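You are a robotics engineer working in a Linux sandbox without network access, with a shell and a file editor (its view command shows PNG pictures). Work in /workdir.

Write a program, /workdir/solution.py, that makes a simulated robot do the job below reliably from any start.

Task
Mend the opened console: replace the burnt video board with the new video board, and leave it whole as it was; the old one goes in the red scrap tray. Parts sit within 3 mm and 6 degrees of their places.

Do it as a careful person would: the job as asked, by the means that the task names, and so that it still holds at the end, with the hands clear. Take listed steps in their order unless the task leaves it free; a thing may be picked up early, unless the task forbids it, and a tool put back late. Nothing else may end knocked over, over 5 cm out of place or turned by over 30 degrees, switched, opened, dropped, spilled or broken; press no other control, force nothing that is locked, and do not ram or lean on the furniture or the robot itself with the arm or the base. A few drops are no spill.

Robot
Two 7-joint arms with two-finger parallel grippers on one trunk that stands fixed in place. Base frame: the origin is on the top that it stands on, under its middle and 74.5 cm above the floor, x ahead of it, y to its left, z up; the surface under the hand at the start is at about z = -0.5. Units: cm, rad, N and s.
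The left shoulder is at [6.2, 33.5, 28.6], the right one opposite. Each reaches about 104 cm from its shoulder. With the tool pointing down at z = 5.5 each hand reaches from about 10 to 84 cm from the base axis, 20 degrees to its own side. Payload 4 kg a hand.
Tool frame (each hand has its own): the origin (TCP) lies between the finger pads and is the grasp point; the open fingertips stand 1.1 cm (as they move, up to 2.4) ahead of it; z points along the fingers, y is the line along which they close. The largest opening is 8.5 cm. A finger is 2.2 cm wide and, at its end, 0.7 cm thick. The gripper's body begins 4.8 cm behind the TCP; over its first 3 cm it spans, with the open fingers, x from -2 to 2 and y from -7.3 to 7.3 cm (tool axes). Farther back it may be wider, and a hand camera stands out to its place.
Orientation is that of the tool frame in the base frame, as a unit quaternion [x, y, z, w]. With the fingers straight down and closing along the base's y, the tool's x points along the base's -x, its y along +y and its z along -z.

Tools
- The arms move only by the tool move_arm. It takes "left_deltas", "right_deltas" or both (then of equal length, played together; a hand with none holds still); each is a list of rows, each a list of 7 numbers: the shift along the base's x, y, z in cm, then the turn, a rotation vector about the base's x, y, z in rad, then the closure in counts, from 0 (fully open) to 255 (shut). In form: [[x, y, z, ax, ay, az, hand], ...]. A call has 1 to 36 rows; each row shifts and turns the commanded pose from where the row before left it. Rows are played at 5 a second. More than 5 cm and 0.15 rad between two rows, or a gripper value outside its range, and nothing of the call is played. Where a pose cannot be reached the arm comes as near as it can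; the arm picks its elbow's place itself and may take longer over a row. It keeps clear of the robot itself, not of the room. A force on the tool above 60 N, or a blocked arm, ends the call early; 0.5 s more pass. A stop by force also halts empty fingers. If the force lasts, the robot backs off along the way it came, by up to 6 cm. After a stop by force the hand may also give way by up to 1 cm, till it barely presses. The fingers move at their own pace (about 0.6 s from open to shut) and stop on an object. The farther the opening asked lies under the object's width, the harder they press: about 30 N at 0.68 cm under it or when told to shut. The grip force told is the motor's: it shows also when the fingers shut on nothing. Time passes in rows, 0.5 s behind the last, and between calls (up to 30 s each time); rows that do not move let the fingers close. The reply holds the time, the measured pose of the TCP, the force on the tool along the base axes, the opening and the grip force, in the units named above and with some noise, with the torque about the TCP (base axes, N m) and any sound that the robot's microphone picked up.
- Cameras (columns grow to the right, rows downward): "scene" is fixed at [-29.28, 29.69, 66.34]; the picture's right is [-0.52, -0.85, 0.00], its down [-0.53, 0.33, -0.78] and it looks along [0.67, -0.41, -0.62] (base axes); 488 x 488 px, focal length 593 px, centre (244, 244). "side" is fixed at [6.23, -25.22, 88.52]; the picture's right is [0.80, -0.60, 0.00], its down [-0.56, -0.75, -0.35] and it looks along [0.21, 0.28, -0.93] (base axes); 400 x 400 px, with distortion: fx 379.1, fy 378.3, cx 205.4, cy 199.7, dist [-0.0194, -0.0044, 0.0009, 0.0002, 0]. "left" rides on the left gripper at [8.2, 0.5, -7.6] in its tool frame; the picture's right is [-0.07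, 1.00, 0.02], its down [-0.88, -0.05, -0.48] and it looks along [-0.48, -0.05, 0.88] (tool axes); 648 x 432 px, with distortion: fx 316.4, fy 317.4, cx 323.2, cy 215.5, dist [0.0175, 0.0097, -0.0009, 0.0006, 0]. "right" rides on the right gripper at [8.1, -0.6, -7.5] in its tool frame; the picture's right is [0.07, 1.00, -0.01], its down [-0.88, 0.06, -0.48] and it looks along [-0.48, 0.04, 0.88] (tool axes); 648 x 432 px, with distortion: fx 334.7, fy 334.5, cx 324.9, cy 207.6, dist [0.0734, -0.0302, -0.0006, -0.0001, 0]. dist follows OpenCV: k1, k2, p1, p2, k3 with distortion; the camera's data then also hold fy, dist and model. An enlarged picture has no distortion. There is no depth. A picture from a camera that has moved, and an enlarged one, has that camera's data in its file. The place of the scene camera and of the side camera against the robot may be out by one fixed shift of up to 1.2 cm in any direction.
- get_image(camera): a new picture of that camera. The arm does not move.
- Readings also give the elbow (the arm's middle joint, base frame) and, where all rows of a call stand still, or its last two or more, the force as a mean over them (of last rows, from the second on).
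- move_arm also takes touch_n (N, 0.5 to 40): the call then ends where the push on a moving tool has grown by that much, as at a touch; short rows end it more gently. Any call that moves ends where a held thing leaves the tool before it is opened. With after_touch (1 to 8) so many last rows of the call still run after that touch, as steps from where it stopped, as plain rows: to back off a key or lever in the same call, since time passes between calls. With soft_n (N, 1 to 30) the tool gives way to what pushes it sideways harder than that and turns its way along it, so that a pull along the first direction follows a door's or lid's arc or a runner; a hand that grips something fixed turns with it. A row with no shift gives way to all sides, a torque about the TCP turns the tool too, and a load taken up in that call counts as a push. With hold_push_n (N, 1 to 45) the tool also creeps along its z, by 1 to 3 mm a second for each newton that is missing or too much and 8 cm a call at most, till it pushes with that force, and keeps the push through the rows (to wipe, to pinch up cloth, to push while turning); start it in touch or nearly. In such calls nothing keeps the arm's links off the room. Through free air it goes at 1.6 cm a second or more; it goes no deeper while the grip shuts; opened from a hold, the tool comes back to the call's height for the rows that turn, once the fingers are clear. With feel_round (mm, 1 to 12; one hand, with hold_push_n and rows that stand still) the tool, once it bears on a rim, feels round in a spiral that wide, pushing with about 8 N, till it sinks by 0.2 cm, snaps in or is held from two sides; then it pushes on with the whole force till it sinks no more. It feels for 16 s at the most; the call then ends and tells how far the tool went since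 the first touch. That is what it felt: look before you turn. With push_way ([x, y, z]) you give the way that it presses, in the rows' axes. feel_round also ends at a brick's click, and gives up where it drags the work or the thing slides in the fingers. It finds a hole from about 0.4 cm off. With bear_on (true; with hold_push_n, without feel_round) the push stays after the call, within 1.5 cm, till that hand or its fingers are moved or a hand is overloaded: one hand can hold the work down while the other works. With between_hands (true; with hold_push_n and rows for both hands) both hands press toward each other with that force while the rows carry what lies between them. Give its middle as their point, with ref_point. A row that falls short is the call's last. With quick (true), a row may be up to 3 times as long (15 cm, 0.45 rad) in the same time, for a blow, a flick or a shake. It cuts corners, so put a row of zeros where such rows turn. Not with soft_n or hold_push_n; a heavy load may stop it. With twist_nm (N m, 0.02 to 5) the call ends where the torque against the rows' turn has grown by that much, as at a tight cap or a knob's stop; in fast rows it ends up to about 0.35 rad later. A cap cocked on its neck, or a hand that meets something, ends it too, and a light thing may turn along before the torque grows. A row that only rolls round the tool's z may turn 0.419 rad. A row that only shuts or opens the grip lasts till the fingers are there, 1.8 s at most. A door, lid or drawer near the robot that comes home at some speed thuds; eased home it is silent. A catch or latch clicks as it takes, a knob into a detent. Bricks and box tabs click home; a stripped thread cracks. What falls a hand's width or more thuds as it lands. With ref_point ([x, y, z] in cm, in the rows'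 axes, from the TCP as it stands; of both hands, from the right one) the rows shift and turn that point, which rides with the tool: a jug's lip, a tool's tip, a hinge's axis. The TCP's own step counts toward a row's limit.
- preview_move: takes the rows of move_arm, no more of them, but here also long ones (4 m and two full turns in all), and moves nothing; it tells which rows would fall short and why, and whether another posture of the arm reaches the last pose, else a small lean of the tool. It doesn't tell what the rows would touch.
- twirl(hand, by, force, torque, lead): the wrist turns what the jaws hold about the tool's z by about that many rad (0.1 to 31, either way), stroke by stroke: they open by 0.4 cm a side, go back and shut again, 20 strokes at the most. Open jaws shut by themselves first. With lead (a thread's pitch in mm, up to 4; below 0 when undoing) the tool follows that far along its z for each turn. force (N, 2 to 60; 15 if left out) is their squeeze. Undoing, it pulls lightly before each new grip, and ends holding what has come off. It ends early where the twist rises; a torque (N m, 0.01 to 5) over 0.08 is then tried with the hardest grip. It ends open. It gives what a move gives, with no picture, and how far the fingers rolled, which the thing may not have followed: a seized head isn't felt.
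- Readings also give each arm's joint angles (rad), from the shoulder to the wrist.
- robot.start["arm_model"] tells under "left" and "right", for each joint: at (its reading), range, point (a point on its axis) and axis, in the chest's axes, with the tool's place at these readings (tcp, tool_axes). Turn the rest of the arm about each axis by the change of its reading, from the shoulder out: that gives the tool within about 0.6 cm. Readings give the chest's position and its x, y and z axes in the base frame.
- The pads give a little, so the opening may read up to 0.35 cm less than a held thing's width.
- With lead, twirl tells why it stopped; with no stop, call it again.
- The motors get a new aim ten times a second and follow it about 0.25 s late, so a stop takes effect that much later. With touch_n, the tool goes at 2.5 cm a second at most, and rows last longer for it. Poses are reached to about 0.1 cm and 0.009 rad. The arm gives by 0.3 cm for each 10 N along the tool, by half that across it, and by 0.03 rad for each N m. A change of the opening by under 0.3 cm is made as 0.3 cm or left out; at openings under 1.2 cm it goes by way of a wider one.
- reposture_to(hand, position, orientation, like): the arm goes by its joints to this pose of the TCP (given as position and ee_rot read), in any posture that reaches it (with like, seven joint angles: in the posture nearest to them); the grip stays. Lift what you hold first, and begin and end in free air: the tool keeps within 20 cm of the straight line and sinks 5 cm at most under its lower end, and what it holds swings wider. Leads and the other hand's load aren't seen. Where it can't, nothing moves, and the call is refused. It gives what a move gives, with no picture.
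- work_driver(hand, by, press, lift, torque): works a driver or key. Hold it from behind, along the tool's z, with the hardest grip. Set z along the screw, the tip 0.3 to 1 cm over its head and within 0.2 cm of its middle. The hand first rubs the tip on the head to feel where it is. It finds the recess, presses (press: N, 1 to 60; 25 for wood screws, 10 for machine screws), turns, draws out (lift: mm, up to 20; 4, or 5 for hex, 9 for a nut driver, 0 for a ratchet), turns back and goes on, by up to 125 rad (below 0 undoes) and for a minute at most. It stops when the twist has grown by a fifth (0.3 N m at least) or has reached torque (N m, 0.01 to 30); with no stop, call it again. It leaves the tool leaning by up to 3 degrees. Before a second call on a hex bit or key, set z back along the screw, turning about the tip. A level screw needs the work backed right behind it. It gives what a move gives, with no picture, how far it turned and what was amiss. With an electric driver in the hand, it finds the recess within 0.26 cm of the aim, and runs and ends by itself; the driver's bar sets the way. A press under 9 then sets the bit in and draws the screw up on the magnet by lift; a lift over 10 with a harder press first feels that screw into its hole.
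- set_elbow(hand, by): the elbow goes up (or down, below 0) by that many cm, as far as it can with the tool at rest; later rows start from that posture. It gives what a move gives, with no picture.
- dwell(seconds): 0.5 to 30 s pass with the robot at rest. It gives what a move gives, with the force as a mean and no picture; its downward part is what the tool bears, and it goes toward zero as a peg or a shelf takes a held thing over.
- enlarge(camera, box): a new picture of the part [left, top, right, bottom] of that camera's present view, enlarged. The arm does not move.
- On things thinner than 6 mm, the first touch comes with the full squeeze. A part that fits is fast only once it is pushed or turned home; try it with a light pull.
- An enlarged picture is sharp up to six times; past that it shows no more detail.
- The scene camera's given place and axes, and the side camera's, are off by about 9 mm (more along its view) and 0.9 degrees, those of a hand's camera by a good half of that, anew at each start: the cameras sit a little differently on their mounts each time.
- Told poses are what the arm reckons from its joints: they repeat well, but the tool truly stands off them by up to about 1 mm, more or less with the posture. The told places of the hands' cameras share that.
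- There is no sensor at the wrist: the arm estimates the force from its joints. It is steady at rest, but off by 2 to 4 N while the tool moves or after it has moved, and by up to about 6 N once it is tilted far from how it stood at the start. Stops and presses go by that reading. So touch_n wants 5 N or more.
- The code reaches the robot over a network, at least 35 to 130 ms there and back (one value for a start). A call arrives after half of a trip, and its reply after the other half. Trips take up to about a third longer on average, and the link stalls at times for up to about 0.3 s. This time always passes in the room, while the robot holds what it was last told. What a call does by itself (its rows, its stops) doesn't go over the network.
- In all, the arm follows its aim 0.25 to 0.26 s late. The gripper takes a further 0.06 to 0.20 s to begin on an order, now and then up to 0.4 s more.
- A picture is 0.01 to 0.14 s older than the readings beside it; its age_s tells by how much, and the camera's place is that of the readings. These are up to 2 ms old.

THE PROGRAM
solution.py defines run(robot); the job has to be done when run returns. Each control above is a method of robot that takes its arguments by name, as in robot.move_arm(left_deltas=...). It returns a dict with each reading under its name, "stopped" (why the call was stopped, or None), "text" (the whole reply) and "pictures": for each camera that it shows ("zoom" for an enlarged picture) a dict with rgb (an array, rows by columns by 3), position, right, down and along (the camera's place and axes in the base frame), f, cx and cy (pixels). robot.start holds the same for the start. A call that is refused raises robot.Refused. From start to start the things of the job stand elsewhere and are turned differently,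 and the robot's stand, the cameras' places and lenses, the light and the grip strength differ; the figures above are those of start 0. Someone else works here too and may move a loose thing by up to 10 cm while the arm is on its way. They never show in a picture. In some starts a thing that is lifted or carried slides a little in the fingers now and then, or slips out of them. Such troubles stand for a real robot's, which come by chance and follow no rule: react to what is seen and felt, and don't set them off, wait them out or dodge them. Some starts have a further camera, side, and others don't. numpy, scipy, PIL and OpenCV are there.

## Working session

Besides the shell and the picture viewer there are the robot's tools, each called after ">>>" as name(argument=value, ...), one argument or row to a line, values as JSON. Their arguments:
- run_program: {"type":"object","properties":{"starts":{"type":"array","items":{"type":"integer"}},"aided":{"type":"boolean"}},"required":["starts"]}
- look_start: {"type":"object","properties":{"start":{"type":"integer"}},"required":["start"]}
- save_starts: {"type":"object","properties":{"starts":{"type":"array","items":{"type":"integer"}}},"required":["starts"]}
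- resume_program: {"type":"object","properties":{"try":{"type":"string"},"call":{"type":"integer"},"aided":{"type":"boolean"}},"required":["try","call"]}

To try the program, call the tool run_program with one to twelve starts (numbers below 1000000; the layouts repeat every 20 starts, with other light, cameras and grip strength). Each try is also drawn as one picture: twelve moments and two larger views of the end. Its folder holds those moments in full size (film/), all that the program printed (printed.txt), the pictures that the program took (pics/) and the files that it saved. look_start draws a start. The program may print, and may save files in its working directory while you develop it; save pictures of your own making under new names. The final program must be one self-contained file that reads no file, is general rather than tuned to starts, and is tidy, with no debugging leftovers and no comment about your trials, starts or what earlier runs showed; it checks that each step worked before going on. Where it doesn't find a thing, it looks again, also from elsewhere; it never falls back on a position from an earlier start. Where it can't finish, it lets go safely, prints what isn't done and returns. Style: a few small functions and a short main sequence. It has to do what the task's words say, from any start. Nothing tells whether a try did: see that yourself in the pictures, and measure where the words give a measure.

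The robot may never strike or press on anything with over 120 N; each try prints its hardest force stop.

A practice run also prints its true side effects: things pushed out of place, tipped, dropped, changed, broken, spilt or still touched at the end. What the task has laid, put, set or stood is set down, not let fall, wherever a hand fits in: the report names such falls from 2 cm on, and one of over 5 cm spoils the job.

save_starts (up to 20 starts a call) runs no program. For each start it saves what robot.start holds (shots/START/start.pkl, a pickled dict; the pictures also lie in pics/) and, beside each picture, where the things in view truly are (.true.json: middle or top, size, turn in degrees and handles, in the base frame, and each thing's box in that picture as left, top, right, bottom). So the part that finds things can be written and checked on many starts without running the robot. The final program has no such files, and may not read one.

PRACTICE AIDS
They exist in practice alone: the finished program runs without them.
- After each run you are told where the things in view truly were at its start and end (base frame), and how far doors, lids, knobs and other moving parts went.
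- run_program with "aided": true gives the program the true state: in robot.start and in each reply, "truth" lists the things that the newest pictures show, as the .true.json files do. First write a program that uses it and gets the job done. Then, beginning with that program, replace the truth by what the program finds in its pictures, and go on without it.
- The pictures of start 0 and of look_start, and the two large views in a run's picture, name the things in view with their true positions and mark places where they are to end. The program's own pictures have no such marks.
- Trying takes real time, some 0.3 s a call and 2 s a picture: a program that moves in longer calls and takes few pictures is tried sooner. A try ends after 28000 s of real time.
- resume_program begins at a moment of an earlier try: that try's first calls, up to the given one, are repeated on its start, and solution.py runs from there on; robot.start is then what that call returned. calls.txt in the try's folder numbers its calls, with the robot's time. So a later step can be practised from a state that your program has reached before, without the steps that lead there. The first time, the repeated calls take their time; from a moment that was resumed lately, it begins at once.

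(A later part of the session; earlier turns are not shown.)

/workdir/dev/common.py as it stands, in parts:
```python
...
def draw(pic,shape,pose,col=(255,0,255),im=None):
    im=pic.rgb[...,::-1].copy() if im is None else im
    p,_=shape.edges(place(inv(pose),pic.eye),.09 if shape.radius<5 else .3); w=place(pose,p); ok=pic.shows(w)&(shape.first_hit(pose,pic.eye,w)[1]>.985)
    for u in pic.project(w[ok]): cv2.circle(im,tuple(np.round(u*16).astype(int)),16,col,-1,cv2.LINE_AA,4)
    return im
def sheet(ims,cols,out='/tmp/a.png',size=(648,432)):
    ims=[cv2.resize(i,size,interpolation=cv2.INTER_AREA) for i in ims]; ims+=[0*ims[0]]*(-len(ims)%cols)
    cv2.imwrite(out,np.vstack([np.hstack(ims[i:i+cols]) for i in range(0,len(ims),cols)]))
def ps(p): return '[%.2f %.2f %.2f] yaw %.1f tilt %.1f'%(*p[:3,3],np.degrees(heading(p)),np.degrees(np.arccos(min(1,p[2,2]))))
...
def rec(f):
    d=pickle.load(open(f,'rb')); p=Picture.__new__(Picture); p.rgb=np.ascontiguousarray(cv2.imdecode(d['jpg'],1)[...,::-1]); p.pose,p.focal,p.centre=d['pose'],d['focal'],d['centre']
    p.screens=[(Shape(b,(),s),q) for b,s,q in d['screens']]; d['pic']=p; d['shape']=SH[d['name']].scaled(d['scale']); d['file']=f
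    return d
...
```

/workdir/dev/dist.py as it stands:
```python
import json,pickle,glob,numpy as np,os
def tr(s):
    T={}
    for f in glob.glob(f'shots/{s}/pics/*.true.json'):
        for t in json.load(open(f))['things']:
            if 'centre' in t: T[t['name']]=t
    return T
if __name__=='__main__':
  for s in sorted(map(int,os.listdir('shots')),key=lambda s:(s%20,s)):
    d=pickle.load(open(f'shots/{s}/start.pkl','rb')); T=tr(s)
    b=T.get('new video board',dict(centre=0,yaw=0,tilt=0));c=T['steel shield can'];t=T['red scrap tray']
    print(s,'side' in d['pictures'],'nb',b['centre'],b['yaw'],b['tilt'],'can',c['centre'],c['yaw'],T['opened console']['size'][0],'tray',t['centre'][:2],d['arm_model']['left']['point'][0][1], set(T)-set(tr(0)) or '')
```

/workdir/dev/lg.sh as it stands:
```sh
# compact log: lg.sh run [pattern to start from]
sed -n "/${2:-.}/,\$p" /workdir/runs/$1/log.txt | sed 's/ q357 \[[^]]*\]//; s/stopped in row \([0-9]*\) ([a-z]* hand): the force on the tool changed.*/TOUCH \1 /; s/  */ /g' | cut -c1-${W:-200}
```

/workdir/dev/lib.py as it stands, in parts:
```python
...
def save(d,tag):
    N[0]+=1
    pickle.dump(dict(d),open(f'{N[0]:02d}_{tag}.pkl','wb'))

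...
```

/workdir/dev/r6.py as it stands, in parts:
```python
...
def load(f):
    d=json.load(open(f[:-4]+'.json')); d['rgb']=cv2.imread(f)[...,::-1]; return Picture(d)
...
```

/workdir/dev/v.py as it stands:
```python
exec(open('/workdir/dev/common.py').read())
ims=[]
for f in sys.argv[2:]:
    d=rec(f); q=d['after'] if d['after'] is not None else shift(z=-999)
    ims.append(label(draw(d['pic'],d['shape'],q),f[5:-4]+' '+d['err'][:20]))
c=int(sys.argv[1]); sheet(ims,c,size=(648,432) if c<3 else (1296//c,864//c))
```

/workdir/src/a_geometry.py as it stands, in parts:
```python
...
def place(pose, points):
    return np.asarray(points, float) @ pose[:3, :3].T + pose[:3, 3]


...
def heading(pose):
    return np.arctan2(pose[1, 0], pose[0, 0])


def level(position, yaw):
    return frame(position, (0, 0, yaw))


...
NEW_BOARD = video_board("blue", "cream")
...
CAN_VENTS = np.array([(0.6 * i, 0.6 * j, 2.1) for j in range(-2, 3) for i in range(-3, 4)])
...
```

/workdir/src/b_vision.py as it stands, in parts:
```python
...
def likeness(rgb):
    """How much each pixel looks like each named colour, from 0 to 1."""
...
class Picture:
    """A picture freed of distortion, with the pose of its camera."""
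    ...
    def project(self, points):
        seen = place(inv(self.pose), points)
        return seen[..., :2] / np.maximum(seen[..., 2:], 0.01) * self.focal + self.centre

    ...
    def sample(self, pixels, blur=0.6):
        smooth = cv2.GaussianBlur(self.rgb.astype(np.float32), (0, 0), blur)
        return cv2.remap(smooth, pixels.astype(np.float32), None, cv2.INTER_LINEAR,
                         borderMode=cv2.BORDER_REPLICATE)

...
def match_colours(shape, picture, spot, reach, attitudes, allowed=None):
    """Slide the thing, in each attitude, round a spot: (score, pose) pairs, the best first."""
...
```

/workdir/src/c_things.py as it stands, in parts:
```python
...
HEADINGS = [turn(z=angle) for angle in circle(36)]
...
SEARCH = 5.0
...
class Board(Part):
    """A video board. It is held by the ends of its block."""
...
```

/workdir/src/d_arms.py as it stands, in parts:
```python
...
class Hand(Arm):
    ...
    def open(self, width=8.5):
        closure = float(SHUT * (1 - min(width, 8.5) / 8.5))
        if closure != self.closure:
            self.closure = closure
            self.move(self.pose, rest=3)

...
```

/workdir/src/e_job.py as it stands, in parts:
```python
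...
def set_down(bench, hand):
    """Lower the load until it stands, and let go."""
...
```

>>> run_program(
  starts=[89,92,95,96,97,99],
  aided=true,
)

```text
start 89: the program ran to its end; ended at 733 s after 575 calls; force stops 0; side effects: none; picture: runs/034_start89/film.png
truly, at the start (base frame, cm): new video board middle [41.1, -23.7, 0.9], turned 121.0 degrees; steel shield can middle [25.9, -9.1, 3.0], turned -74.0 degrees; red scrap tray top [25.5, 19.8, 0.5], turned 39.0 degrees; opened console middle [30.2, -2.5, 2.7], turned -74.0 degrees; video board leaflet middle [57.3, -0.2, 12.6], turned -80.0 degrees; red scrap tray middle [25.5, 19.8, 1.4], turned -141.0 degrees; teal job board middle [30.5, -5.0, 0.1], turned -80.0 degrees
truly, at the end (base frame, cm): new video board middle [25.9, -9.1, 2.9], turned -74.0 degrees; steel shield can middle [25.9, -9.1, 3.0], turned -74.0 degrees; burnt video board middle [25.8, 19.6, 1.3], turned 71.0 degrees; red scrap tray top [25.5, 19.8, 0.5], turned 39.0 degrees; opened console middle [30.2, -2.4, 2.7], turned -74.0 degrees; teal job board middle [30.5, -5.0, 0.1], turned -80.0 degrees; red scrap tray middle [25.5, 19.8, 1.4], turned -141.0 degrees; video board leaflet middle [57.3, -0.2, 12.6], turned -80.0 degrees
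Trouble: the burnt board has slipped.
Trouble: the burnt board has slipped.
Trouble: the burnt board has slipped.
Trouble: the burnt board is not where it was expected.
Trouble: the burnt board has slipped.
The console is mended.
calls 575 real 679 s cpu 131

start 92: the program ran to its end; ended at 611 s after 537 calls; force stops 0; side effects: none; picture: runs/034_start92/film.png
truly, at the start (base frame, cm): new video board middle [40.4, -25.2, 1.3], turned -83.0 degrees; steel shield can middle [28.6, -8.2, 3.5], turned -79.0 degrees; red scrap tray top [30.6, 19.3, 1.0], turned -68.0 degrees; video board leaflet middle [59.2, 0.0, 13.0], turned -79.0 degrees; opened console middle [33.7, -1.8, 3.2], turned -79.0 degrees; red scrap tray middle [30.6, 19.3, 1.8], turned 112.0 degrees; teal job board middle [32.4, -5.0, 0.5], turned -79.0 degrees
truly, at the end (base frame, cm): new video board middle [40.4, -25.2, 1.3], turned -83.0 degrees; steel shield can middle [21.4, -9.8, 1.7], turned -79.0 degrees; burnt video board middle [42.0, -34.1, 1.3], turned -134.0 degrees; red scrap tray top [30.6, 19.3, 1.0], turned -68.0 degrees; red scrap tray middle [30.6, 19.3, 1.8], turned 112.0 degrees; opened console middle [33.8, -1.8, 3.2], turned -79.0 degrees; teal job board middle [32.4, -5.0, 0.5], turned -79.0 degrees; video board leaflet middle [59.2, 0.0, 13.0], turned -79.0 degrees
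Trouble: the burnt board has slipped.
Trouble: the fingers met something beside the burnt board.
Trouble: the fingers met something beside the burnt board.
Trouble: there is no safe way to get there.
Trouble: there is no safe way to get there.
Trouble: there is no safe way to get there.
Trouble: there is no safe way to get there.
Trouble: there is no safe way to get there.
Not done: put the burnt board in the scrap tray; fit the new board; put the shield can back.
calls 537 real 458 s cpu 16

start 95: the program ran to its end; ended at 481 s after 374 calls; force stops 0; side effects: none; picture: runs/034_start95/film.png
truly, at the start (base frame, cm): new video board middle [36.9, -16.0, 1.6], turned -3.0 degrees; steel shield can middle [28.1, -1.5, 3.3], turned -88.0 degrees; red scrap tray top [34.6, 25.4, 0.8], turned -82.0 degrees; video board leaflet middle [59.4, 2.0, 12.9], turned -88.0 degrees; teal job board middle [32.1, 1.1, 0.4], turned -88.0 degrees; opened console middle [34.0, 4.0, 3.0], turned -88.0 degrees; red scrap tray middle [34.6, 25.4, 1.6], turned 98.0 degrees
truly, at the end (base frame, cm): steel shield can middle [28.1, -1.4, 3.3], turned -89.0 degrees; burnt video board middle [34.4, 24.7, 1.5], turned -45.0 degrees; red scrap tray top [34.6, 25.4, 0.8], turned -82.0 degrees; teal job board middle [32.2, 1.1, 0.4], turned -88.0 degrees; opened console middle [34.1, 4.1, 3.0], turned -88.0 degrees; red scrap tray middle [34.6, 25.4, 1.6], turned 98.0 degrees; video board leaflet middle [59.4, 2.0, 12.9], turned -88.0 degrees
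Trouble: the burnt board has slipped.
The console is mended.
calls 374 real 428 s cpu 39

start 96: the program ran to its end; ended at 581 s after 447 calls; force stops 0; side effects: none; picture: runs/034_start96/film.png
truly, at the start (base frame, cm): new video board middle [42.1, -23.2, 1.4], turned 35.0 degrees; steel shield can middle [30.9, -5.6, 3.4], turned -102.0 degrees; red scrap tray top [38.9, 20.0, 1.1], turned 165.0 degrees; video board leaflet middle [63.3, -8.8, 13.3], turned -96.0 degrees; teal job board middle [36.2, -6.0, 0.8], turned -96.0 degrees; opened console middle [37.3, -2.1, 3.1], turned -102.0 degrees; red scrap tray middle [38.9, 20.0, 1.9], turned -15.0 degrees
truly, at the end (base frame, cm): new video board middle [42.1, -23.2, 1.4], turned 35.0 degrees; steel shield can middle [24.6, -4.5, 1.8], turned -102.0 degrees; burnt video board middle [38.6, 20.6, 1.8], turned -157.0 degrees; red scrap tray top [38.9, 20.1, 1.1], turned 165.0 degrees; red scrap tray middle [38.9, 20.1, 1.9], turned -15.0 degrees; video board leaflet middle [63.3, -8.8, 13.3], turned -96.0 degrees; teal job board middle [36.2, -6.0, 0.8], turned -96.0 degrees; opened console middle [37.4, -2.1, 3.1], turned -102.0 degrees
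Trouble: the burnt board has slipped.
Trouble: the fingers met something beside the burnt board.
lost new board

start 97: the program ran to its end; ended at 389 s after 307 calls; force stops 0; side effects: none; picture: runs/034_start97/film.png
truly, at the start (base frame, cm): new video board middle [37.4, -20.0, 0.9], turned -50.0 degrees; steel shield can middle [32.9, -6.9, 2.8], turned -96.0 degrees; red scrap tray top [40.7, 20.0, 0.6], turned 171.0 degrees; red scrap tray middle [40.7, 20.0, 1.4], turned -9.0 degrees; video board leaflet middle [63.9, -10.1, 12.7], turned -98.0 degrees; opened console middle [38.8, -2.8, 2.5], turned -96.0 degrees; teal job board middle [36.6, -6.9, 0.2], turned -97.0 degrees
truly, at the end (base frame, cm): new video board middle [33.0, -6.7, 2.8], turned -97.0 degrees; steel shield can middle [33.0, -6.7, 2.8], turned -97.0 degrees; burnt video board middle [39.7, 18.0, 1.3], turned -108.0 degrees; red scrap tray top [40.7, 20.0, 0.6], turned 171.0 degrees; opened console middle [38.9, -2.7, 2.5], turned -97.0 degrees; teal job board middle [36.6, -6.8, 0.2], turned -97.0 degrees; video board leaflet middle [63.9, -10.1, 12.7], turned -98.0 degrees; red scrap tray middle [40.7, 20.0, 1.4], turned -9.0 degrees
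Trouble: the burnt board has slipped.
The console is mended.
calls 307 real 342 s cpu 20

start 99: the program ran to its end; ended at 574 s after 451 calls; force stops 0; side effects: none; picture: runs/034_start99/film.png
truly, at the start (base frame, cm): new video board middle [45.1, -20.0, 1.3], turned 47.0 degrees; steel shield can middle [27.5, -6.1, 3.5], turned -98.0 degrees; red scrap tray top [33.1, 22.9, 1.0], turned 52.0 degrees; red scrap tray middle [33.1, 22.9, 1.8], turned -128.0 degrees; video board leaflet middle [61.0, -1.9, 13.1], turned -87.0 degrees; opened console middle [34.3, -1.7, 3.2], turned -98.0 degrees; teal job board middle [33.4, -3.7, 0.6], turned -87.0 degrees
truly, at the end (base frame, cm): steel shield can middle [27.5, -6.0, 3.5], turned -98.0 degrees; burnt video board middle [33.5, 22.5, 1.7], turned 25.0 degrees; red scrap tray top [33.1, 22.9, 1.0], turned 52.0 degrees; red scrap tray middle [33.1, 22.9, 1.8], turned -128.0 degrees; opened console middle [34.3, -1.6, 3.2], turned -98.0 degrees; teal job board middle [33.4, -3.7, 0.6], turned -87.0 degrees; video board leaflet middle [61.0, -1.9, 13.1], turned -87.0 degrees
Trouble: the burnt board has slipped.
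Trouble: the fingers met something beside the burnt board.
Trouble: something is in the way under the burnt board.
The console is mended.
calls 451 real 470 s cpu 19
```

```bash
cd /workdir && for s in 89 92 95 96 97 99; do echo == $s; grep -E "DROP|TROUBLE in (take_hold|put_right|roll_on|set_down)|> put_right|FAILED|SPOT (burnt|new)" runs/034_start$s/log.txt | sed 's/  */ /g; s/\[[0-9. ]*\] TRUE/ TRUE/; s/ board \[.*=>//; s/is not where it was expected/NO/; s/\[[0-9. ]*\]$//' | cut -c1-130 | head -17; done
```

```text
== 89
181 233.4 SPOT burnt [25.75 -9.14 2.87] y-79.7 t9.4  TRUE d [ 0.06 -0.03 0.25] y -79.0 t 10
186 236.8 SPOT burnt [25.71 -9.10 2.76] y-79.7 t8.7  TRUE d [0.02 0.01 0.14] y -79.0 t 10
252 308.1 SPOT burnt the burnt board NO  TRUE d [-2. 5.13 0.65] y -83.0 t 0
295 334.9 SPOT burnt the burnt board NO  TRUE d [3.35 7.71 0.65] y -83.0 t 0
321 389.2 SPOT burnt the burnt board NO  TRUE d [-0.75 6.28 0.65] y -83.0 t 0
338 430.4 SPOT burnt [25.92 -1.24 2.45] y-83.5 t0.0  TRUE d [ 0.02 -0.04 0.24] y -83.0 t 0
344 432.9 SPOT burnt [25.89 -1.22 2.37] y-83.4 t0.0  TRUE d [-0.01 -0.02 0.16] y -83.0 t 0
396 503.4 SPOT burnt [16.47 -11.61 0.32] y21.0 t0.0  TRUE d [-0.03 -0.01 0.11] y 21.0 t 0
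403 511.8 SPOT burnt [16.55 -11.62 0.34] y20.8 t0.0  TRUE d [ 0.05 -0.02 0.13] y 21.0 t 0
440 561.2 SPOT burnt the burnt board NO  TRUE d [ 4.99 -4.88 0.4 ] y 71.0 t 0
449 569.1 SPOT burnt the burnt board NO  TRUE d [ 3.97 -5.67 0.4 ] y 71.0 t 0
459 581.3 SPOT burnt the burnt board NO  TRUE d [2.93 8.41 0.4 ] y 71.0 t 0
472 593.8 SPOT burnt [25.81 19.62 0.60] y71.6 t0.6  TRUE d [ 0.01 0.01 -0.01] y 71.0 t 0
483 603.6 SPOT new board None => [41.16 -23.68 0.32] y120.9 t0.0  TRUE d [0.06 0.02 0.11] y 121.0 t 0
== 92
151 193.0 DROP burnt board after 17.6 console xyz [-16.82 4.25 2.47] landed [-16.67 4.27 1.16] tilt 3
188 234.3 SPOT burnt [29.49 9.15 2.87] y-79.1 t3.3  TRUE d [-0.09 0.11 -0.01] y -79.0 t 3
192 235.6 SPOT burnt [29.51 9.11 2.86] y-79.1 t3.3  TRUE d [-0.07 0.08 -0.02] y -79.0 t 3
199 245.3 TROUBLE in take_hold the fingers met something beside the burnt board
235 283.4 SPOT burnt [29.50 9.16 2.87] y-79.2 t3.4  TRUE d [-0.08 0.13 -0.01] y -79.0 t 3
239 284.6 SPOT burnt [29.50 9.12 2.84] y-79.2 t3.4  TRUE d [-0.08 0.08 -0.04] y -79.0 t 3
239 284.6 > put_right burnt board
281 346.2 SPOT burnt [20.65 -0.90 0.72] y-150.7 t0.0  TRUE d [ 0.05 -0. 0.14] y -151.0 t 0
297 369.0 TROUBLE in take_hold the fingers met something beside the burnt board
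333 408.2 SPOT burnt [20.67 -0.87 0.75] y-150.7 t0.0  TRUE d [0.07 0.03 0.17] y -151.0 t 0
339 411.3 SPOT burnt [20.65 -0.89 0.71] y-150.7 t0.0  TRUE d [0.05 0.01 0.14] y -151.0 t 0
339 411.3 > put_right burnt board
343 415.1 choose FAILED free_place 0 None
375 458.9 SPOT burnt [42.04 -34.13 0.72] y-134.3 t0.0  TRUE d [ 0.04 -0.03 0.14] y -134.0 t 0
375 458.9 choose FAILED best_grip 2 -19.019402724076258
409 493.4 SPOT burnt [42.05 -34.15 0.68] y-134.2 t0.0  TRUE d [ 0.05 -0.05 0.1 ] y -134.0 t 0
415 496.6 SPOT burnt [42.06 -34.13 0.70] y-134.2 t0.0  TRUE d [ 0.06 -0.03 0.12] y -134.0 t 0
== 95
186 240.1 SPOT burnt [29.37 4.76 2.53] y-89.2 t0.0  TRUE d [ 0.07 -0.04 0.03] y -90.0 t 5
191 242.3 SPOT burnt [29.37 4.82 2.57] y-89.5 t4.8  TRUE d [ 0.07 -0.04 0.08] y -90.0 t 5
221 283.9 SPOT burnt [34.39 24.67 0.96] y-45.3 t0.0  TRUE d [-0.01 -0.03 0.17] y -45.0 t 0
233 295.9 SPOT new board None => the new board NO  TRUE d [-17.42 14.49 -0.29] y -3.0 t 10
249 317.8 SPOT new board None => the new board NO  TRUE d [-17.03 14.36 -0.29] y -3.0 t 10
260 329.7 SPOT new board None => the new board NO  TRUE d [15.5 26.97 -0.29] y -3.0 t 10
276 347.2 SPOT new board None => the new board NO  TRUE d [15.63 10.78 -0.29] y -3.0 t 10
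286 360.4 SPOT new board None => the new board NO  TRUE d [11.51 -2.76 -0.29] y -3.0 t 10
296 373.4 SPOT new board None => the new board NO  TRUE d [-2.42 1.35 -0.29] y -3.0 t 10
308 382.9 SPOT new board None => [36.86 -15.98 1.01] y-2.9 t9.9  TRUE d [-0.02 0.02 0.2 ] y -3.0 t 10
== 96
157 208.5 DROP burnt board after 18.8 console xyz [-18.59 1.19 2.48] landed [-18.32 1.39 0.07] tilt 35
187 244.0 SPOT burnt [36.08 11.67 2.04] y-102.3 t34.9  TRUE d [-0.04 0.03 0.06] y -102.0 t 35
194 248.9 SPOT burnt [36.08 11.70 2.06] y-102.5 t35.2  TRUE d [-0.03 0.05 0.08] y -102.0 t 35
194 248.9 > put_right burnt board
232 306.9 SPOT burnt [26.84 5.07 0.78] y-156.8 t0.0  TRUE d [ 0.04 -0.03 0.02] y -157.0 t 0
240 319.0 TROUBLE in take_hold the fingers met something beside the burnt board
278 362.0 SPOT burnt [26.84 5.08 0.80] y-156.8 t0.0  TRUE d [ 0.04 -0.02 0.04] y -157.0 t 0
284 365.0 SPOT burnt [26.86 5.06 0.80] y-156.7 t0.0  TRUE d [ 0.06 -0.04 0.04] y -157.0 t 0
284 365.0 > put_right burnt board
324 423.1 SPOT burnt [23.32 -11.05 0.76] y156.4 t0.0  TRUE d [ 0.12 0.05 -0.01] y 156.0 t 0
364 482.6 SPOT burnt [38.66 20.62 1.17] y-156.7 t0.0  TRUE d [0.06 0.02 0.01] y -157.0 t 0
377 497.1 SPOT new board None => the new board NO  TRUE d [-20. 50.21 -0.02] y 35.0 t 0
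388 510.6 SPOT new board None => the new board NO  TRUE d [-21.19 39.3 -0.02] y 35.0 t 0
401 525.1 SPOT new board None => the new board NO  TRUE d [-14.72 57.16 -0.02] y 35.0 t 0
412 538.5 SPOT new board None => the new board NO  TRUE d [-9.21 56.56 -0.02] y 35.0 t 0
423 551.5 SPOT new board None => the new board NO  TRUE d [-3.09 55.84 -0.02] y 35.0 t 0
435 565.5 SPOT new board None => the new board NO  TRUE d [ 3.62 55.48 -0.02] y 35.0 t 0
== 97
161 214.3 DROP burnt board after 24.8 console xyz [-24.38 3.97 2.47] landed [-25.39 3.84 -0.57] tilt 0
187 241.6 SPOT burnt [39.74 18.01 0.68] y-107.4 t0.0  TRUE d [0.04 0.01 0.01] y -108.0 t 0
203 257.8 SPOT new board None => the new board NO  TRUE d [ 8.48 18.8 -0.05] y -50.0 t 0
214 269.8 SPOT new board None => [37.38 -19.92 0.44] y-50.1 t0.0  TRUE d [-0.02 -0.02 0.17] y -50.0 t 0
== 99
194 250.1 DROP burnt board after 21.4 console xyz [-21.35 0.78 2.46] landed [-20.94 -0.63 -1.24] tilt 0
221 279.1 SPOT burnt [29.53 14.82 0.68] y-94.6 t0.0  TRUE d [-0.07 0.02 0.09] y -95.0 t 0
228 283.0 SPOT burnt [29.53 14.84 0.67] y-94.6 t0.0  TRUE d [-0.07 0.04 0.08] y -95.0 t 0
236 293.6 TROUBLE in take_hold the fingers met something beside the burnt board
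260 317.6 SPOT burnt [29.52 14.84 0.69] y-94.6 t0.0  TRUE d [-0.08 0.04 0.11] y -95.0 t 0
266 320.6 SPOT burnt [29.52 14.82 0.69] y-94.6 t0.0  TRUE d [-0.08 0.02 0.1 ] y -95.0 t 0
266 320.6 > put_right burnt board
295 373.0 TROUBLE in set_down something is in the way under the burnt board
295 373.0 TROUBLE in put_right something is in the way under the burnt board
333 428.1 SPOT burnt [22.28 9.62 0.65] y-7.9 t0.0  TRUE d [-0.02 0.02 0.06] y -8.0 t 0
339 431.1 SPOT burnt [22.29 9.65 0.66] y-7.8 t0.0  TRUE d [-0.01 0.05 0.07] y -8.0 t 0
373 476.6 SPOT burnt [33.50 22.45 1.11] y25.1 t0.0  TRUE d [ 0. -0.05 0.12] y 25.0 t 0
384 485.4 SPOT new board None => [45.08 -19.99 0.57] y46.7 t0.0  TRUE d [-0.02 0.01 -0.01] y 47.0 t 0
```

```bash
cd /workdir && c(){ sed 's/  */ /g; s/q357 \[[^]]*\]//' | cut -c1-${1:-170}; }; grep -E "^(29[4-7]) " runs/034_start92/log.txt | c; grep -E "^(23[7-9]|240) " runs/034_start96/log.txt | c | head -5;  grep -E "^(29[1-5]) " runs/034_start99/log.txt | grep -v match| c | head -6; grep -E "^(23[5-9]|24[0-2]|43[5-9]|440) " runs/034_start89/log.txt | grep -v "reach 1.5"| c 220 | head -14; grep -h "match blue reach 42" runs/034_start96/log.txt | c | head -12; for r in runs/028* runs/030*; do echo -n "$(grep -c 'SPOT new board.*=> the' $r/log.txt 2>/dev/null) "; done;  python dev/v.py 3 $(ls runs/034_start96/*spot_new*.pkl | head -3) $(ls runs/034_start95/*spot_new*.pkl | sed -n '1p;3p;6p')
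```

```text
294 365.4 move l [0. 0. 0.] -> [21.04, -1.59, 7.21] F [1.0, -2.2, -1.5] w 4.49  
295 365.4 MEASURE burnt board [20.65 -0.90 0.72] y-150.7 t0.0 => [20.55 -0.88 0.57] y-150.4 t0.0 [0.96] TRUE d [-0.05 0.02 -0. ] y -151.0 t 0
296 367.8 move l [-0.11 0.12 -2.15] -> [20.94, -1.49, 5.04] F [-0.9, -1.7, 1.5] w 4.49  
297 369.0 move l [-0.04 0. -1.56] -> [20.98, -1.53, 5.01] F [-1.0, -1.9, 1.7] w 4.49  stopped in row 3 (left hand): the force on the tool changed by as much as was asked;
297 369.0 TROUBLE in take_hold the fingers met something beside the burnt board
297 369.0 TROUBLE in pick_up the fingers met something beside the burnt board
297 369.0 TROUBLE in scrap_burnt_board the fingers met something beside the burnt board
297 369.0 > empty_hands
237 315.1 move l [0. 0. 0.] -> [27.11, 4.43, 7.19] F [-1.3, -0.2, 0.2] w 4.07  
238 315.1 MEASURE burnt board [26.84 5.07 0.78] y-156.8 t0.0 => [26.85 5.08 0.77] y-156.8 t0.0 [0.92] TRUE d [ 0.05 -0.02 0.01] y -157.0 t 0
239 317.3 move l [ 0. 0.03 -1.92] -> [27.14, 4.45, 5.28] F [-1.1, -0.1, 1.8] w 4.07  
240 319.0 move l [-0.04 0.06 -1.63] -> [27.08, 4.53, 4.48] F [-1.0, 0.3, 2.1] w 4.12  stopped in row 6 (left hand): the force on the tool changed by as much as was asked;
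240 319.0 TROUBLE in take_hold the fingers met something beside the burnt board
291 366.9 repo l dq 0.01 -> [24.07, -1.21, 7.72] F [-0.9, 0.3, 0.2] w 2.83  
292 368.9 repo l dq 0.01 -> [21.33, -8.99, 7.61] F [-0.5, 0.2, -1.7] w 2.83  
293 369.8 move l [ 0.03 -0. 0.01] -> [21.35, -8.97, 7.65] F [-0.5, 0.3, -1.6] w 2.83  
293 369.8 > set_down left
294 373.0 move l [ 0. 0. -5.21] -> [21.38, -9.03, 5.71] F [-0.5, -0.4, 1.3] w 2.83  stopped in row 13 (left hand): the force on the tool changed by as much as was asked; 
295 373.0 MEASURE burnt board [22.00 -9.42 2.90] y160.5 t0.3 => [21.98 -9.41 2.98] y160.5 t0.1 [0.84] TRUE d [-0.02 -0.01 0.09] y 160.0 t 1
235 307.2 repo l dq 0.01 -> [27.96, 0.98, 11.27] F [1.1, 0.6, 0.2] w 8.53  
236 308.1 move l [-0.01 0.01 0.02] -> [27.96, 1.0, 11.28] F [1.0, 0.6, 0.3] w 8.53  
237 308.1 match charred reach 5.0 0.82 [24.55 2.89 2.01] y100.0 t0.0
238 308.1 MEASURE burnt board [24.55 2.89 2.01] y100.0 t0.0 => the burnt board is not where it was expected [0.24 0.35 0.25 0.36 0.33 0.33 0.25 0.2 0.25 0.22 0.23 0.29 0.23 0.29 0.34 0.29 0.27 0.21 0.2 0.24 0.28 0.23 0.2
238 308.1 match charred reach 5.0 0.83 [25.46 2.89 3.41] y110.0 t0.0
239 308.1 MEASURE burnt board [25.46 2.89 3.41] y110.0 t0.0 => the burnt board is not where it was expected [0.29 0.28 0.37 0.32 0.23 0.29 0.23 0.29 0.21 0.26 0.27 0.33 0.24 0.21 0.2 0.2 0.19 0.28 0.25 0.21 0.22 0.26 0.2
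240 308.1 MEASURE burnt board [25.85 0.68 3.41] y-170.0 t0.0 => the burnt board is not where it was expected [0.16 0.19 0.19 0.22 0.17 0.26 0.18 0.19 0.23 0.19 0.23 0.26 0.28 0.23 0.24 0.22 0.28 0.19 0.23 0.22 0.19 0.18 
240 308.1 match charred reach 5.0 0.15 [29.10 -0.75 3.39] y90.0 t180.0
240 308.1 match charred reach 5.0 0.86 [25.45 3.37 3.64] y120.0 t45.8
241 308.1 MEASURE burnt board [25.45 3.37 3.64] y120.0 t45.8 => the burnt board is not where it was expected [0.2 0.18 0.2 0.18 0.22 0.2 0.19 0.2 0.21 0.32 0.26 0.36 0.27 0.29 0.32 0.25 0.18 0.24 0.27 0.22 0.23 0.42 0.23
242 308.1 MEASURE burnt board [25.21 1.78 3.64] y-40.0 t45.8 => the burnt board is not where it was expected [0.2 0.2 0.2 0.16 0.16 0.18 0.2 0.14 0.14 0.19 0.16 0.2 0.23 0.16 0.16 0.19 0.19 0.26 0.26 0.3 0.24 0.26 0.26 0
242 308.1 match charred reach 5.0 0.82 [25.46 3.39 3.64] y90.0 t45.8
435 557.9 move l [0. 0. 0.] -> [29.73, 17.34, 14.0] F [-0.9, -0.7, -1.3] w 8.53  
436 557.9 match red reach 5.0 1.07 [25.62 20.10 0.16] y-140.0 t0.0
365 482.6 match blue reach 42 0.53 [51.59 -17.83 0.74] y80.0 t0.0
366 482.6 match blue reach 42 0.60 [41.17 -23.22 0.74] y40.0 t0.0
367 482.6 match blue reach 42 0.84 [22.22 24.25 0.74] y-120.0 t0.0
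368 482.6 match blue reach 42 0.58 [18.03 -16.63 0.74] y-100.0 t0.0
378 497.1 match blue reach 42 0.53 [51.59 -17.83 0.74] y80.0 t0.0
379 497.1 match blue reach 42 0.59 [41.17 -23.22 0.74] y40.0 t0.0
380 497.1 match blue reach 42 0.90 [21.26 16.70 0.74] y-120.0 t0.0
381 497.1 match blue reach 42 0.58 [18.03 -16.63 0.74] y-100.0 t0.0
389 510.6 match blue reach 42 0.54 [51.59 -17.83 0.74] y80.0 t0.0
390 510.6 match blue reach 42 0.59 [41.17 -23.22 0.74] y40.0 t0.0
391 510.6 match blue reach 42 0.75 [23.78 33.24 0.74] y-140.0 t0.0
392 510.6 match blue reach 42 0.58 [18.03 -16.63 0.74] y-100.0 t0.0
            0 0 0 0 0 6 0 0 1 0 0 3 
```

View /tmp/a.png

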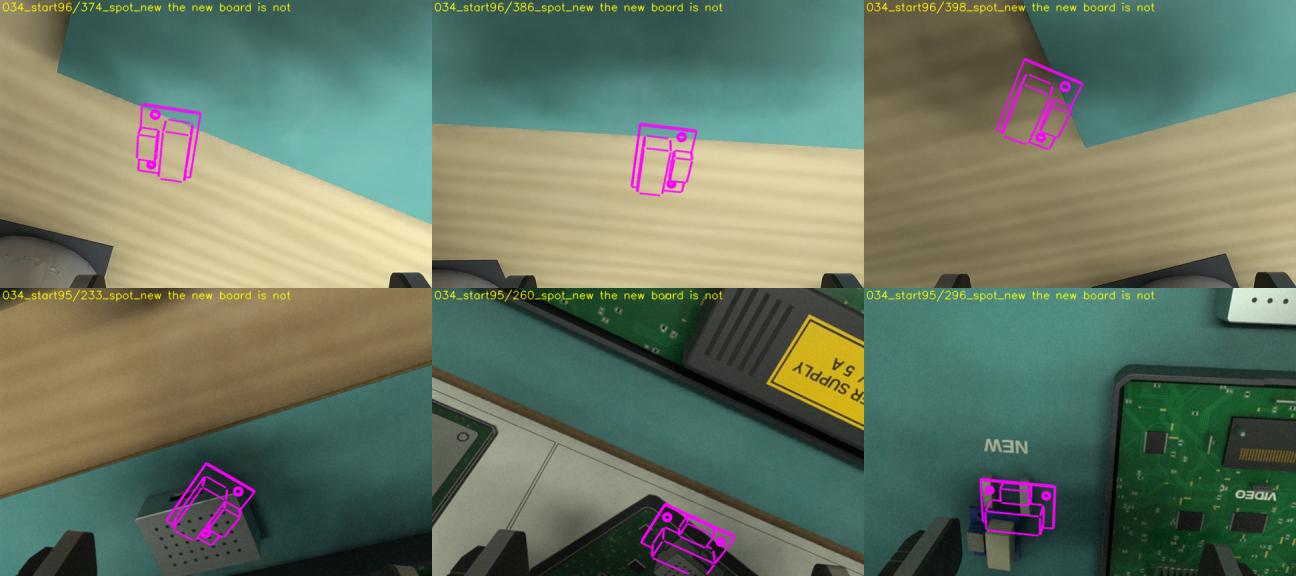

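```bash
cd /workdir && grep -E "> set_down|> free_place|choose free_place" -A1 runs/034_start99/log.txt | sed 's/  */ /g; s/q357 \[[^]]*\]//' | cut -c1-110 | head -14; python dev/v.py 3 $(ls runs/034_start89/*spot_burnt*.pkl | sed -n '3p;4p;10p;11p;12p') runs/034_start99/295_measure_burnt.pkl
```

```text
 68 78.9 > free_place left
 68 78.9 choose look_at 48 room 3.9 0.0s
--
 72 82.9 choose free_place 49 room 5.1 0.0s
 72 82.9 > pick_up shield can
--
106 138.4 > set_down left
107 144.0 move l [ 0. 0. -5.21] -> [21.71, -0.22, 3.58] F [-0.5, -1.8, -0.2] w 5.72  stopped in row 25 (left h
--
266 320.6 > free_place left
266 320.6 choose look_at 48 room 3.7 0.0s
--
277 333.9 choose free_place 491 room 4.6 0.2s
277 333.9 > take_hold left burnt board
```

View /tmp/a.png

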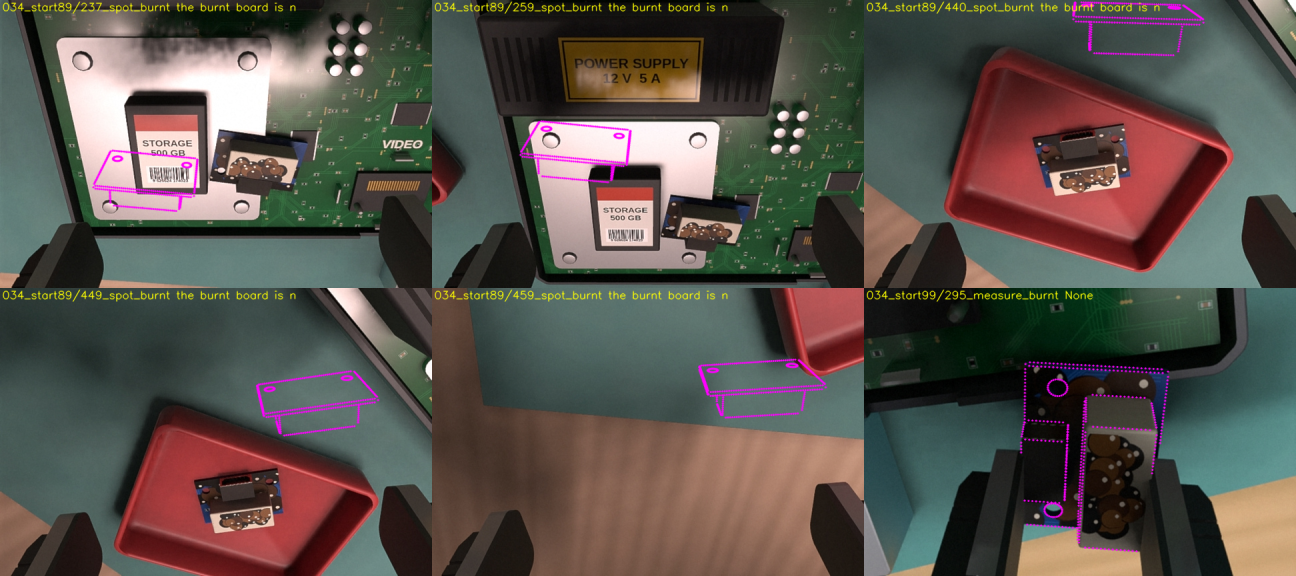

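```bash
cd /workdir && grep -E "^(440|449|47[0-2]) " runs/034_start89/log.txt | sed 's/  */ /g; s/q357 \[[^]]*\]//' | cut -c1-150 | sed -n '1,3p;10,12p;21,25p'; cat > /tmp/t.py <<'E'
import sys; sys.path.insert(0,'/workdir/dev')
from common import *
import re
out=[]
for R in sorted(glob.glob('runs/0[23]*_start*')):
    fs=sorted(glob.glob(R+'/*_measure_shield.pkl'),key=lambda f:int(os.path.basename(f).split('_')[0]))
    if not fs or not os.path.exists(R+'/log.txt'): continue
    c=pickle.load(open(fs[0],'rb')); L=open(R+'/log.txt').read()
    m=re.search(r'> set_down.*\n.*-> (\[[^]]*\])',L); n=re.search(r'choose free_place (\d+)',L)
    if not m: continue
    p=place(inv(level(c['after'][:3,3],heading(c['after']))),eval(m.group(1)))/c['scale']
    out.append((round(max(-p[1]-5.2,p[0]-10.2),1),round(p[0],1),round(p[1],1),int(n.group(1)),R[5:]))
out.sort(); print([o[0] for o in out]); print(out[:8])
for f in ('237','440'):
    d=rec(f'runs/034_start89/{f}_spot_burnt.pkl'); t=d['truth']; print(d['args'],t['centre'])
    m=match_colours(d['shape'],d['pic'],d['args'][0],SEARCH,HEADINGS); print(m[0][0],ps(m[0][1]))
    m=match_colours(d['shape'],d['pic'],np.r_[t['centre'][:2],d['args'][0][2]],1,HEADINGS); print(m[0][0],ps(m[0][1]))
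    u=d['pic'].project(place(m[0][1],(0,.5,1.34))).astype(int); r,g,b=np.log(np.float32(d['pic'].rgb[u[1]-30:u[1]+20,u[0]-40:u[0]+40])+8).transpose(2,0,1); print(np.percentile(g-r,[10,50,90]),np.percentile(b-g,[10,50,90]))
E
python /tmp/t.py 2>&1 | sed 's/np.float64//g' | tr -d '()'
```

```text
440 561.2 match charred reach 5.0 0.10 [25.47 19.79 0.16] y70.0 t0.0
440 561.2 match charred reach 5.0 -0.07 [26.25 19.27 1.56] y80.0 t0.0
440 561.2 match charred reach 5.0 -0.27 [30.79 14.59 1.54] y-50.0 t180.0
440 561.2 SPOT burnt board [25.64 19.71 0.88] y70.5 t8.4 => the burnt board is not where it was expected [] TRUE d [ 4.99 -4.88 0.4 ] y 71.0 t 0
449 569.1 match charred reach 5.0 0.04 [25.22 19.78 0.16] y70.0 t0.0
449 569.1 match charred reach 5.0 -0.11 [26.26 19.26 1.56] y80.0 t0.0
470 593.8 match charred reach 5.0 0.23 [26.19 20.04 0.16] y60.0 t0.0
471 593.8 match charred reach 1.5 0.24 [26.19 20.04 0.16] y71.5 t0.0
471 593.8 MEASURE burnt board [26.19 20.04 0.16] y60.0 t0.0 => [25.81 19.62 0.60] y71.6 t0.6 [0.25 0.32 0.39 0.33 0.24 0.23 0.21 0.92] TRUE d [ 0.01 0
472 593.8 SPOT burnt board [25.64 19.71 0.88] y70.5 t8.4 => [25.81 19.62 0.60] y71.6 t0.6 [0.25 0.32 0.39 0.33 0.24 0.23 0.21 0.92] TRUE d [ 0.01 0.01
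472 593.8 > fit new board
[0.3, 0.7, 0.8, 0.8, 0.9, 0.9, 0.9, 0.9, 1.0, 1.0, 1.0, 1.1, 1.1, 1.1, 1.1, 1.2, 1.4, 1.4, 1.4, 1.5, 1.5, 1.5, 1.5, 1.6, 1.6, 1.6, 1.6, 1.6, 1.6, 1.6, 1.6, 1.6, 1.6, 1.6, 1.6, 1.6, 1.6, 1.6, 1.7, 1.7, 1.7, 1.7, 1.7, 1.7, 1.7, 1.8, 1.8, 1.8, 1.9, 1.9, 1.9, 2.0, 2.0, 2.1, 2.2, 2.4, 2.4, 2.5, 2.5, 2.5, 2.5, 2.5, 2.5, 2.5, 2.7, 2.7, 2.7, 2.7, 2.9, 2.9, 3.1]
[0.3, 0.3, -5.5, 8, '021_start26', 0.7, 0.1, -5.9, 28, '033_start86', 0.8, -0.4, -6.0, 102, '022_start32', 0.8, 0.2, -6.0, 106, '025_start32', 0.9, -9.3, -6.1, 143, '030_start77', 0.9, -4.7, -6.1, 49, '034_start99', 0.9, -1.2, -6.1, 25, '030_start79', 0.9, -0.5, -6.1, 6, '025_start39']
[array[25.594,  0.811,  2.005]] [25.9, -1.2, 2.9]
0.8199563173458922 [24.55 2.89 2.01] yaw 100.0 tilt 0.0
0.6921771455782688 [26.55 -0.68 2.01] yaw 110.0 tilt 0.0
[-0.361 -0.18  -0.063] [-0.24  -0.125 -0.055]
[array[25.725, 19.658,  0.155]] [25.8, 19.6, 1.3]
0.11929376290143333 [25.47 19.79 0.16] yaw 70.0 tilt 0.0
0.13494065807462383 [25.54 19.73 0.16] yaw 70.0 tilt 0.0
[-0.39  -0.277 -0.13 ] [-0.27  -0.116 -0.056]
```

```bash
cd /workdir && ls runs/034_start89/pics | head -40 | tr '\n' ' '; cat > dev/casts.py <<'E'
from common import *
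def chroma(px):
    r,g,b=np.log(np.float32(px)+8).T; return np.array([np.median(g-r),np.median(b-g),np.median(g)])
rows=[];seen=set()
for R in sorted(glob.glob('runs/0[23]*_start*'))[::-1]:
    n=int(R.split('start')[1])
    fs=sorted(glob.glob(R+'/*_measure_shield.pkl'),key=lambda f:int(os.path.basename(f).split('_')[0])); ts=sorted(glob.glob(R+'/*_spot_burnt.pkl'),key=lambda f:int(os.path.basename(f).split('_')[0]))
    if n in seen or not fs or not ts: continue
    d=rec(fs[0]); e=rec(ts[-1])
    if e['err']!='None': continue
    seen.add(n)
    can=chroma(d['pic'].sample(d['pic'].project(place(d['after'],(CAN_VENTS[:28]+(.3,.3,0))*d['scale']))[None])[0])
    P=Board('b',e['shape'],0); P.pose=e['after']
    blk=chroma(e['pic'].sample(e['pic'].project(place(P.pose,np.array([(x,y,1.34) for x in (-1.47,1.47) for y in np.linspace(0,1,6)])*e['scale']))[None])[0])
    r,g,b=np.log(np.float32(e['pic'].rgb)+8).transpose(2,0,1); m=(g-r>.05)&(abs(b-g)<.3)&(g>4)
    mat=chroma(e['pic'].rgb[m])
    s=match_colours(e['shape'],e['pic'],e['args'][0],SEARCH,HEADINGS)[0][0]
    rows.append(np.r_[n,can,blk,mat,s])
A=np.array(rows); np.save('/tmp/casts.npy',A); np.set_printoptions(precision=2)
print(len(A)); print(A[np.argsort(A[:,-1])][:6]); print(A[A[:,0]==96]); print('mean',A.mean(0)); print('std',A.std(0)); print('min',A.min(0)); print('max',A.max(0))
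for k,nm in ((1,'can'),(7,'mat')): print('minus',nm,[(A[:,j:j+2]-A[:,k:k+2]).std(0) for j in (1,4,7)])
E
python dev/casts.py
```

```text
000_left.json 000_left.png 000_right.json 000_right.png 000_scene.json 000_scene.png 000_side.json 000_side.png 001_scene.json 001_scene.png 002_side.json 002_side.png 003_left.json 003_left.png 004_right.json 004_right.png 013_zoom.json 013_zoom.png 014_right.json 014_right.png 019_zoom.json 019_zoom.png 020_zoom.json 020_zoom.png 027_zoom.json 027_zoom.png 028_zoom.json 028_zoom.png 036_zoom.json 036_zoom.png 037_zoom.json 037_zoom.png 042_zoom.json 042_zoom.png 043_zoom.json 043_zoom.png 057_zoom.json 057_zoom.png 058_zoom.json 058_zoom.png 54
[[89.   -0.13 -0.03  4.61 -0.17 -0.11  4.75  0.22 -0.04  4.55  0.28]
 [81.   -0.15 -0.08  4.53 -0.2  -0.17  4.75  0.26 -0.06  4.64  0.3 ]
 [58.   -0.01  0.02  4.91 -0.   -0.05  5.56  0.36  0.03  4.84  0.42]
 [87.   -0.03  0.04  4.37 -0.07 -0.03  5.02  0.37  0.05  4.53  0.43]
 [40.   -0.08 -0.01  4.82 -0.13 -0.11  4.79  0.31 -0.02  4.81  0.44]
 [91.   -0.01 -0.04  4.92  0.22  0.37  4.5   0.41 -0.05  4.94  0.49]]
[[96.    0.04 -0.02  4.93 -0.   -0.09  5.22  0.44 -0.05  4.88  0.61]]
mean [61.56 -0.01 -0.04  4.73 -0.05 -0.13  4.99  0.39 -0.04  4.74  0.76]
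std [29.9   0.05  0.05  0.12  0.07  0.09  0.2   0.06  0.06  0.13  0.16]
min [17.   -0.15 -0.13  4.37 -0.2  -0.25  4.5   0.22 -0.15  4.53  0.28]
max [134.     0.1    0.07   4.95   0.22   0.37   5.56   0.49   0.12   5.14   0.92]
minus can [array([0., 0.]), array([0.04, 0.07]), array([0.03, 0.03])]
minus mat [array([0.03, 0.03]), array([0.05, 0.08]), array([0., 0.])]
```

```bash
cd /workdir && cat > /tmp/t.py <<'E'
import sys; sys.path.insert(0,'/workdir/dev')
from common import *
ims=[]
for n,pose in (('367',level((22.22,24.25,.74),np.radians(-120))),('380',level((21.26,16.70,.74),np.radians(-120)))):
    f=f'runs/034_start96/pics/{n}_left'; d=json.load(open(f+'.json')); d['rgb']=cv2.imread(f+'.png')[...,::-1]; p=Picture(d)
    c=likeness(p.rgb); ims+=[draw(p,NEW_BOARD,pose),np.uint8(255*np.dstack([c['blue'],c['cream'],c['pale']]))]
sheet(ims,2,size=(540,360))
E
python /tmp/t.py
```

```text
Traceback (most recent call last):
  File "/tmp/t.py", line 5, in <module>
    f=f'runs/034_start96/pics/{n}_left'; d=json.load(open(f+'.json')); d['rgb']=cv2.imread(f+'.png')[...,::-1]; p=Picture(d)
                                                     ~~~~^^^^^^^^^^^
FileNotFoundError: [Errno 2] No such file or directory: 'runs/034_start96/pics/367_left.json'
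```

View /tmp/a.png

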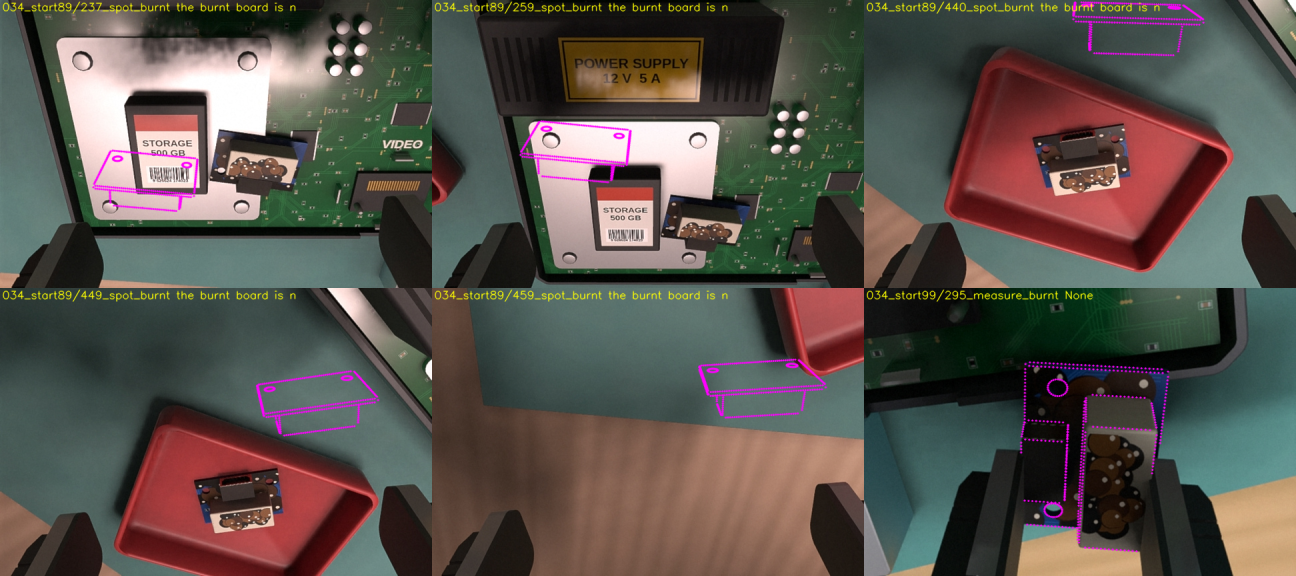

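```bash
cd /workdir && ls runs/034_start96/pics | tail -4; grep -E "^(374|386) " runs/034_start96/log.txt | head -3 | cut -c1-120; cat > /tmp/t.py <<'E'
import sys; sys.path.insert(0,'/workdir/dev')
from common import *
ims=[]
for n in ('374','386'):
    d=rec(f'runs/034_start96/{n}_spot_new.pkl'); p=d['pic']
    c=likeness(p.rgb); ims+=[p.rgb[...,::-1].copy(),np.uint8(255*np.dstack([c['blue'],c['cream'],c['pale']]))]
    r,g,b=np.log(np.float32(p.rgb[330:400,250:450])+8).transpose(2,0,1); print(np.median(g-r),np.median(b-g))
sheet(ims,4,size=(324,216))
E
python /tmp/t.py; cat dev/bench_find.py
```

```text
490_zoom.json
490_zoom.png
491_zoom.json
491_zoom.png
374 497.1     match blue reach 5.0 0.43 [22.58 28.33 0.74] y-100.0 t0.0
386 510.6     match blue reach 5.0 0.39 [21.74 21.01 0.74] y-100.0 t0.0
-0.060018063 -0.2534485
-0.06297493 -0.2520218
# from the colour match of each spot picture to the following measure
exec(open('/workdir/dev/common.py').read())
rng=np.random.default_rng(1)
for k in ('new','burnt'):
  res=[]
  for f in sorted(glob.glob(f'runs/0[123]*_start*/*spot_{k}.pkl')):
    d=rec(f); t=d['truth']; n=int(os.path.basename(f)[:3]); g=f'{os.path.dirname(f)}/{n+1:03d}_measure_{k}.pkl'
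    if t is None or not os.path.exists(g): continue
    m=rec(g)
    if norm(place(m['before'],m['shape'].middle)-t['centre'])>1.5: continue
    out=''
    for i in range(5):
        P=Part(m['name'],m['shape'],0); P.pose=m['before']@frame(rng.uniform(-.3,.3,3)*(i>0),(0,0,rng.uniform(-.08,.08)*(i>0)))
        try: P.measure(FakeHand(m['pic'])); e=norm(P.middle-t['centre']); a=abs((np.degrees(heading(P.pose))-t['yaw']+180)%360-180)+abs(np.degrees(tilt(P.pose))-t['tilt']); o='.' if e<.3 and a<4 else 'n' if e<.5 and a<8 else 'W'
        except Trouble: o='-'
        out+=o
    res+=out
    if out!='.....': print(g,out,flush=True)
  print(k,{o:res.count(o) for o in set(res)})
```

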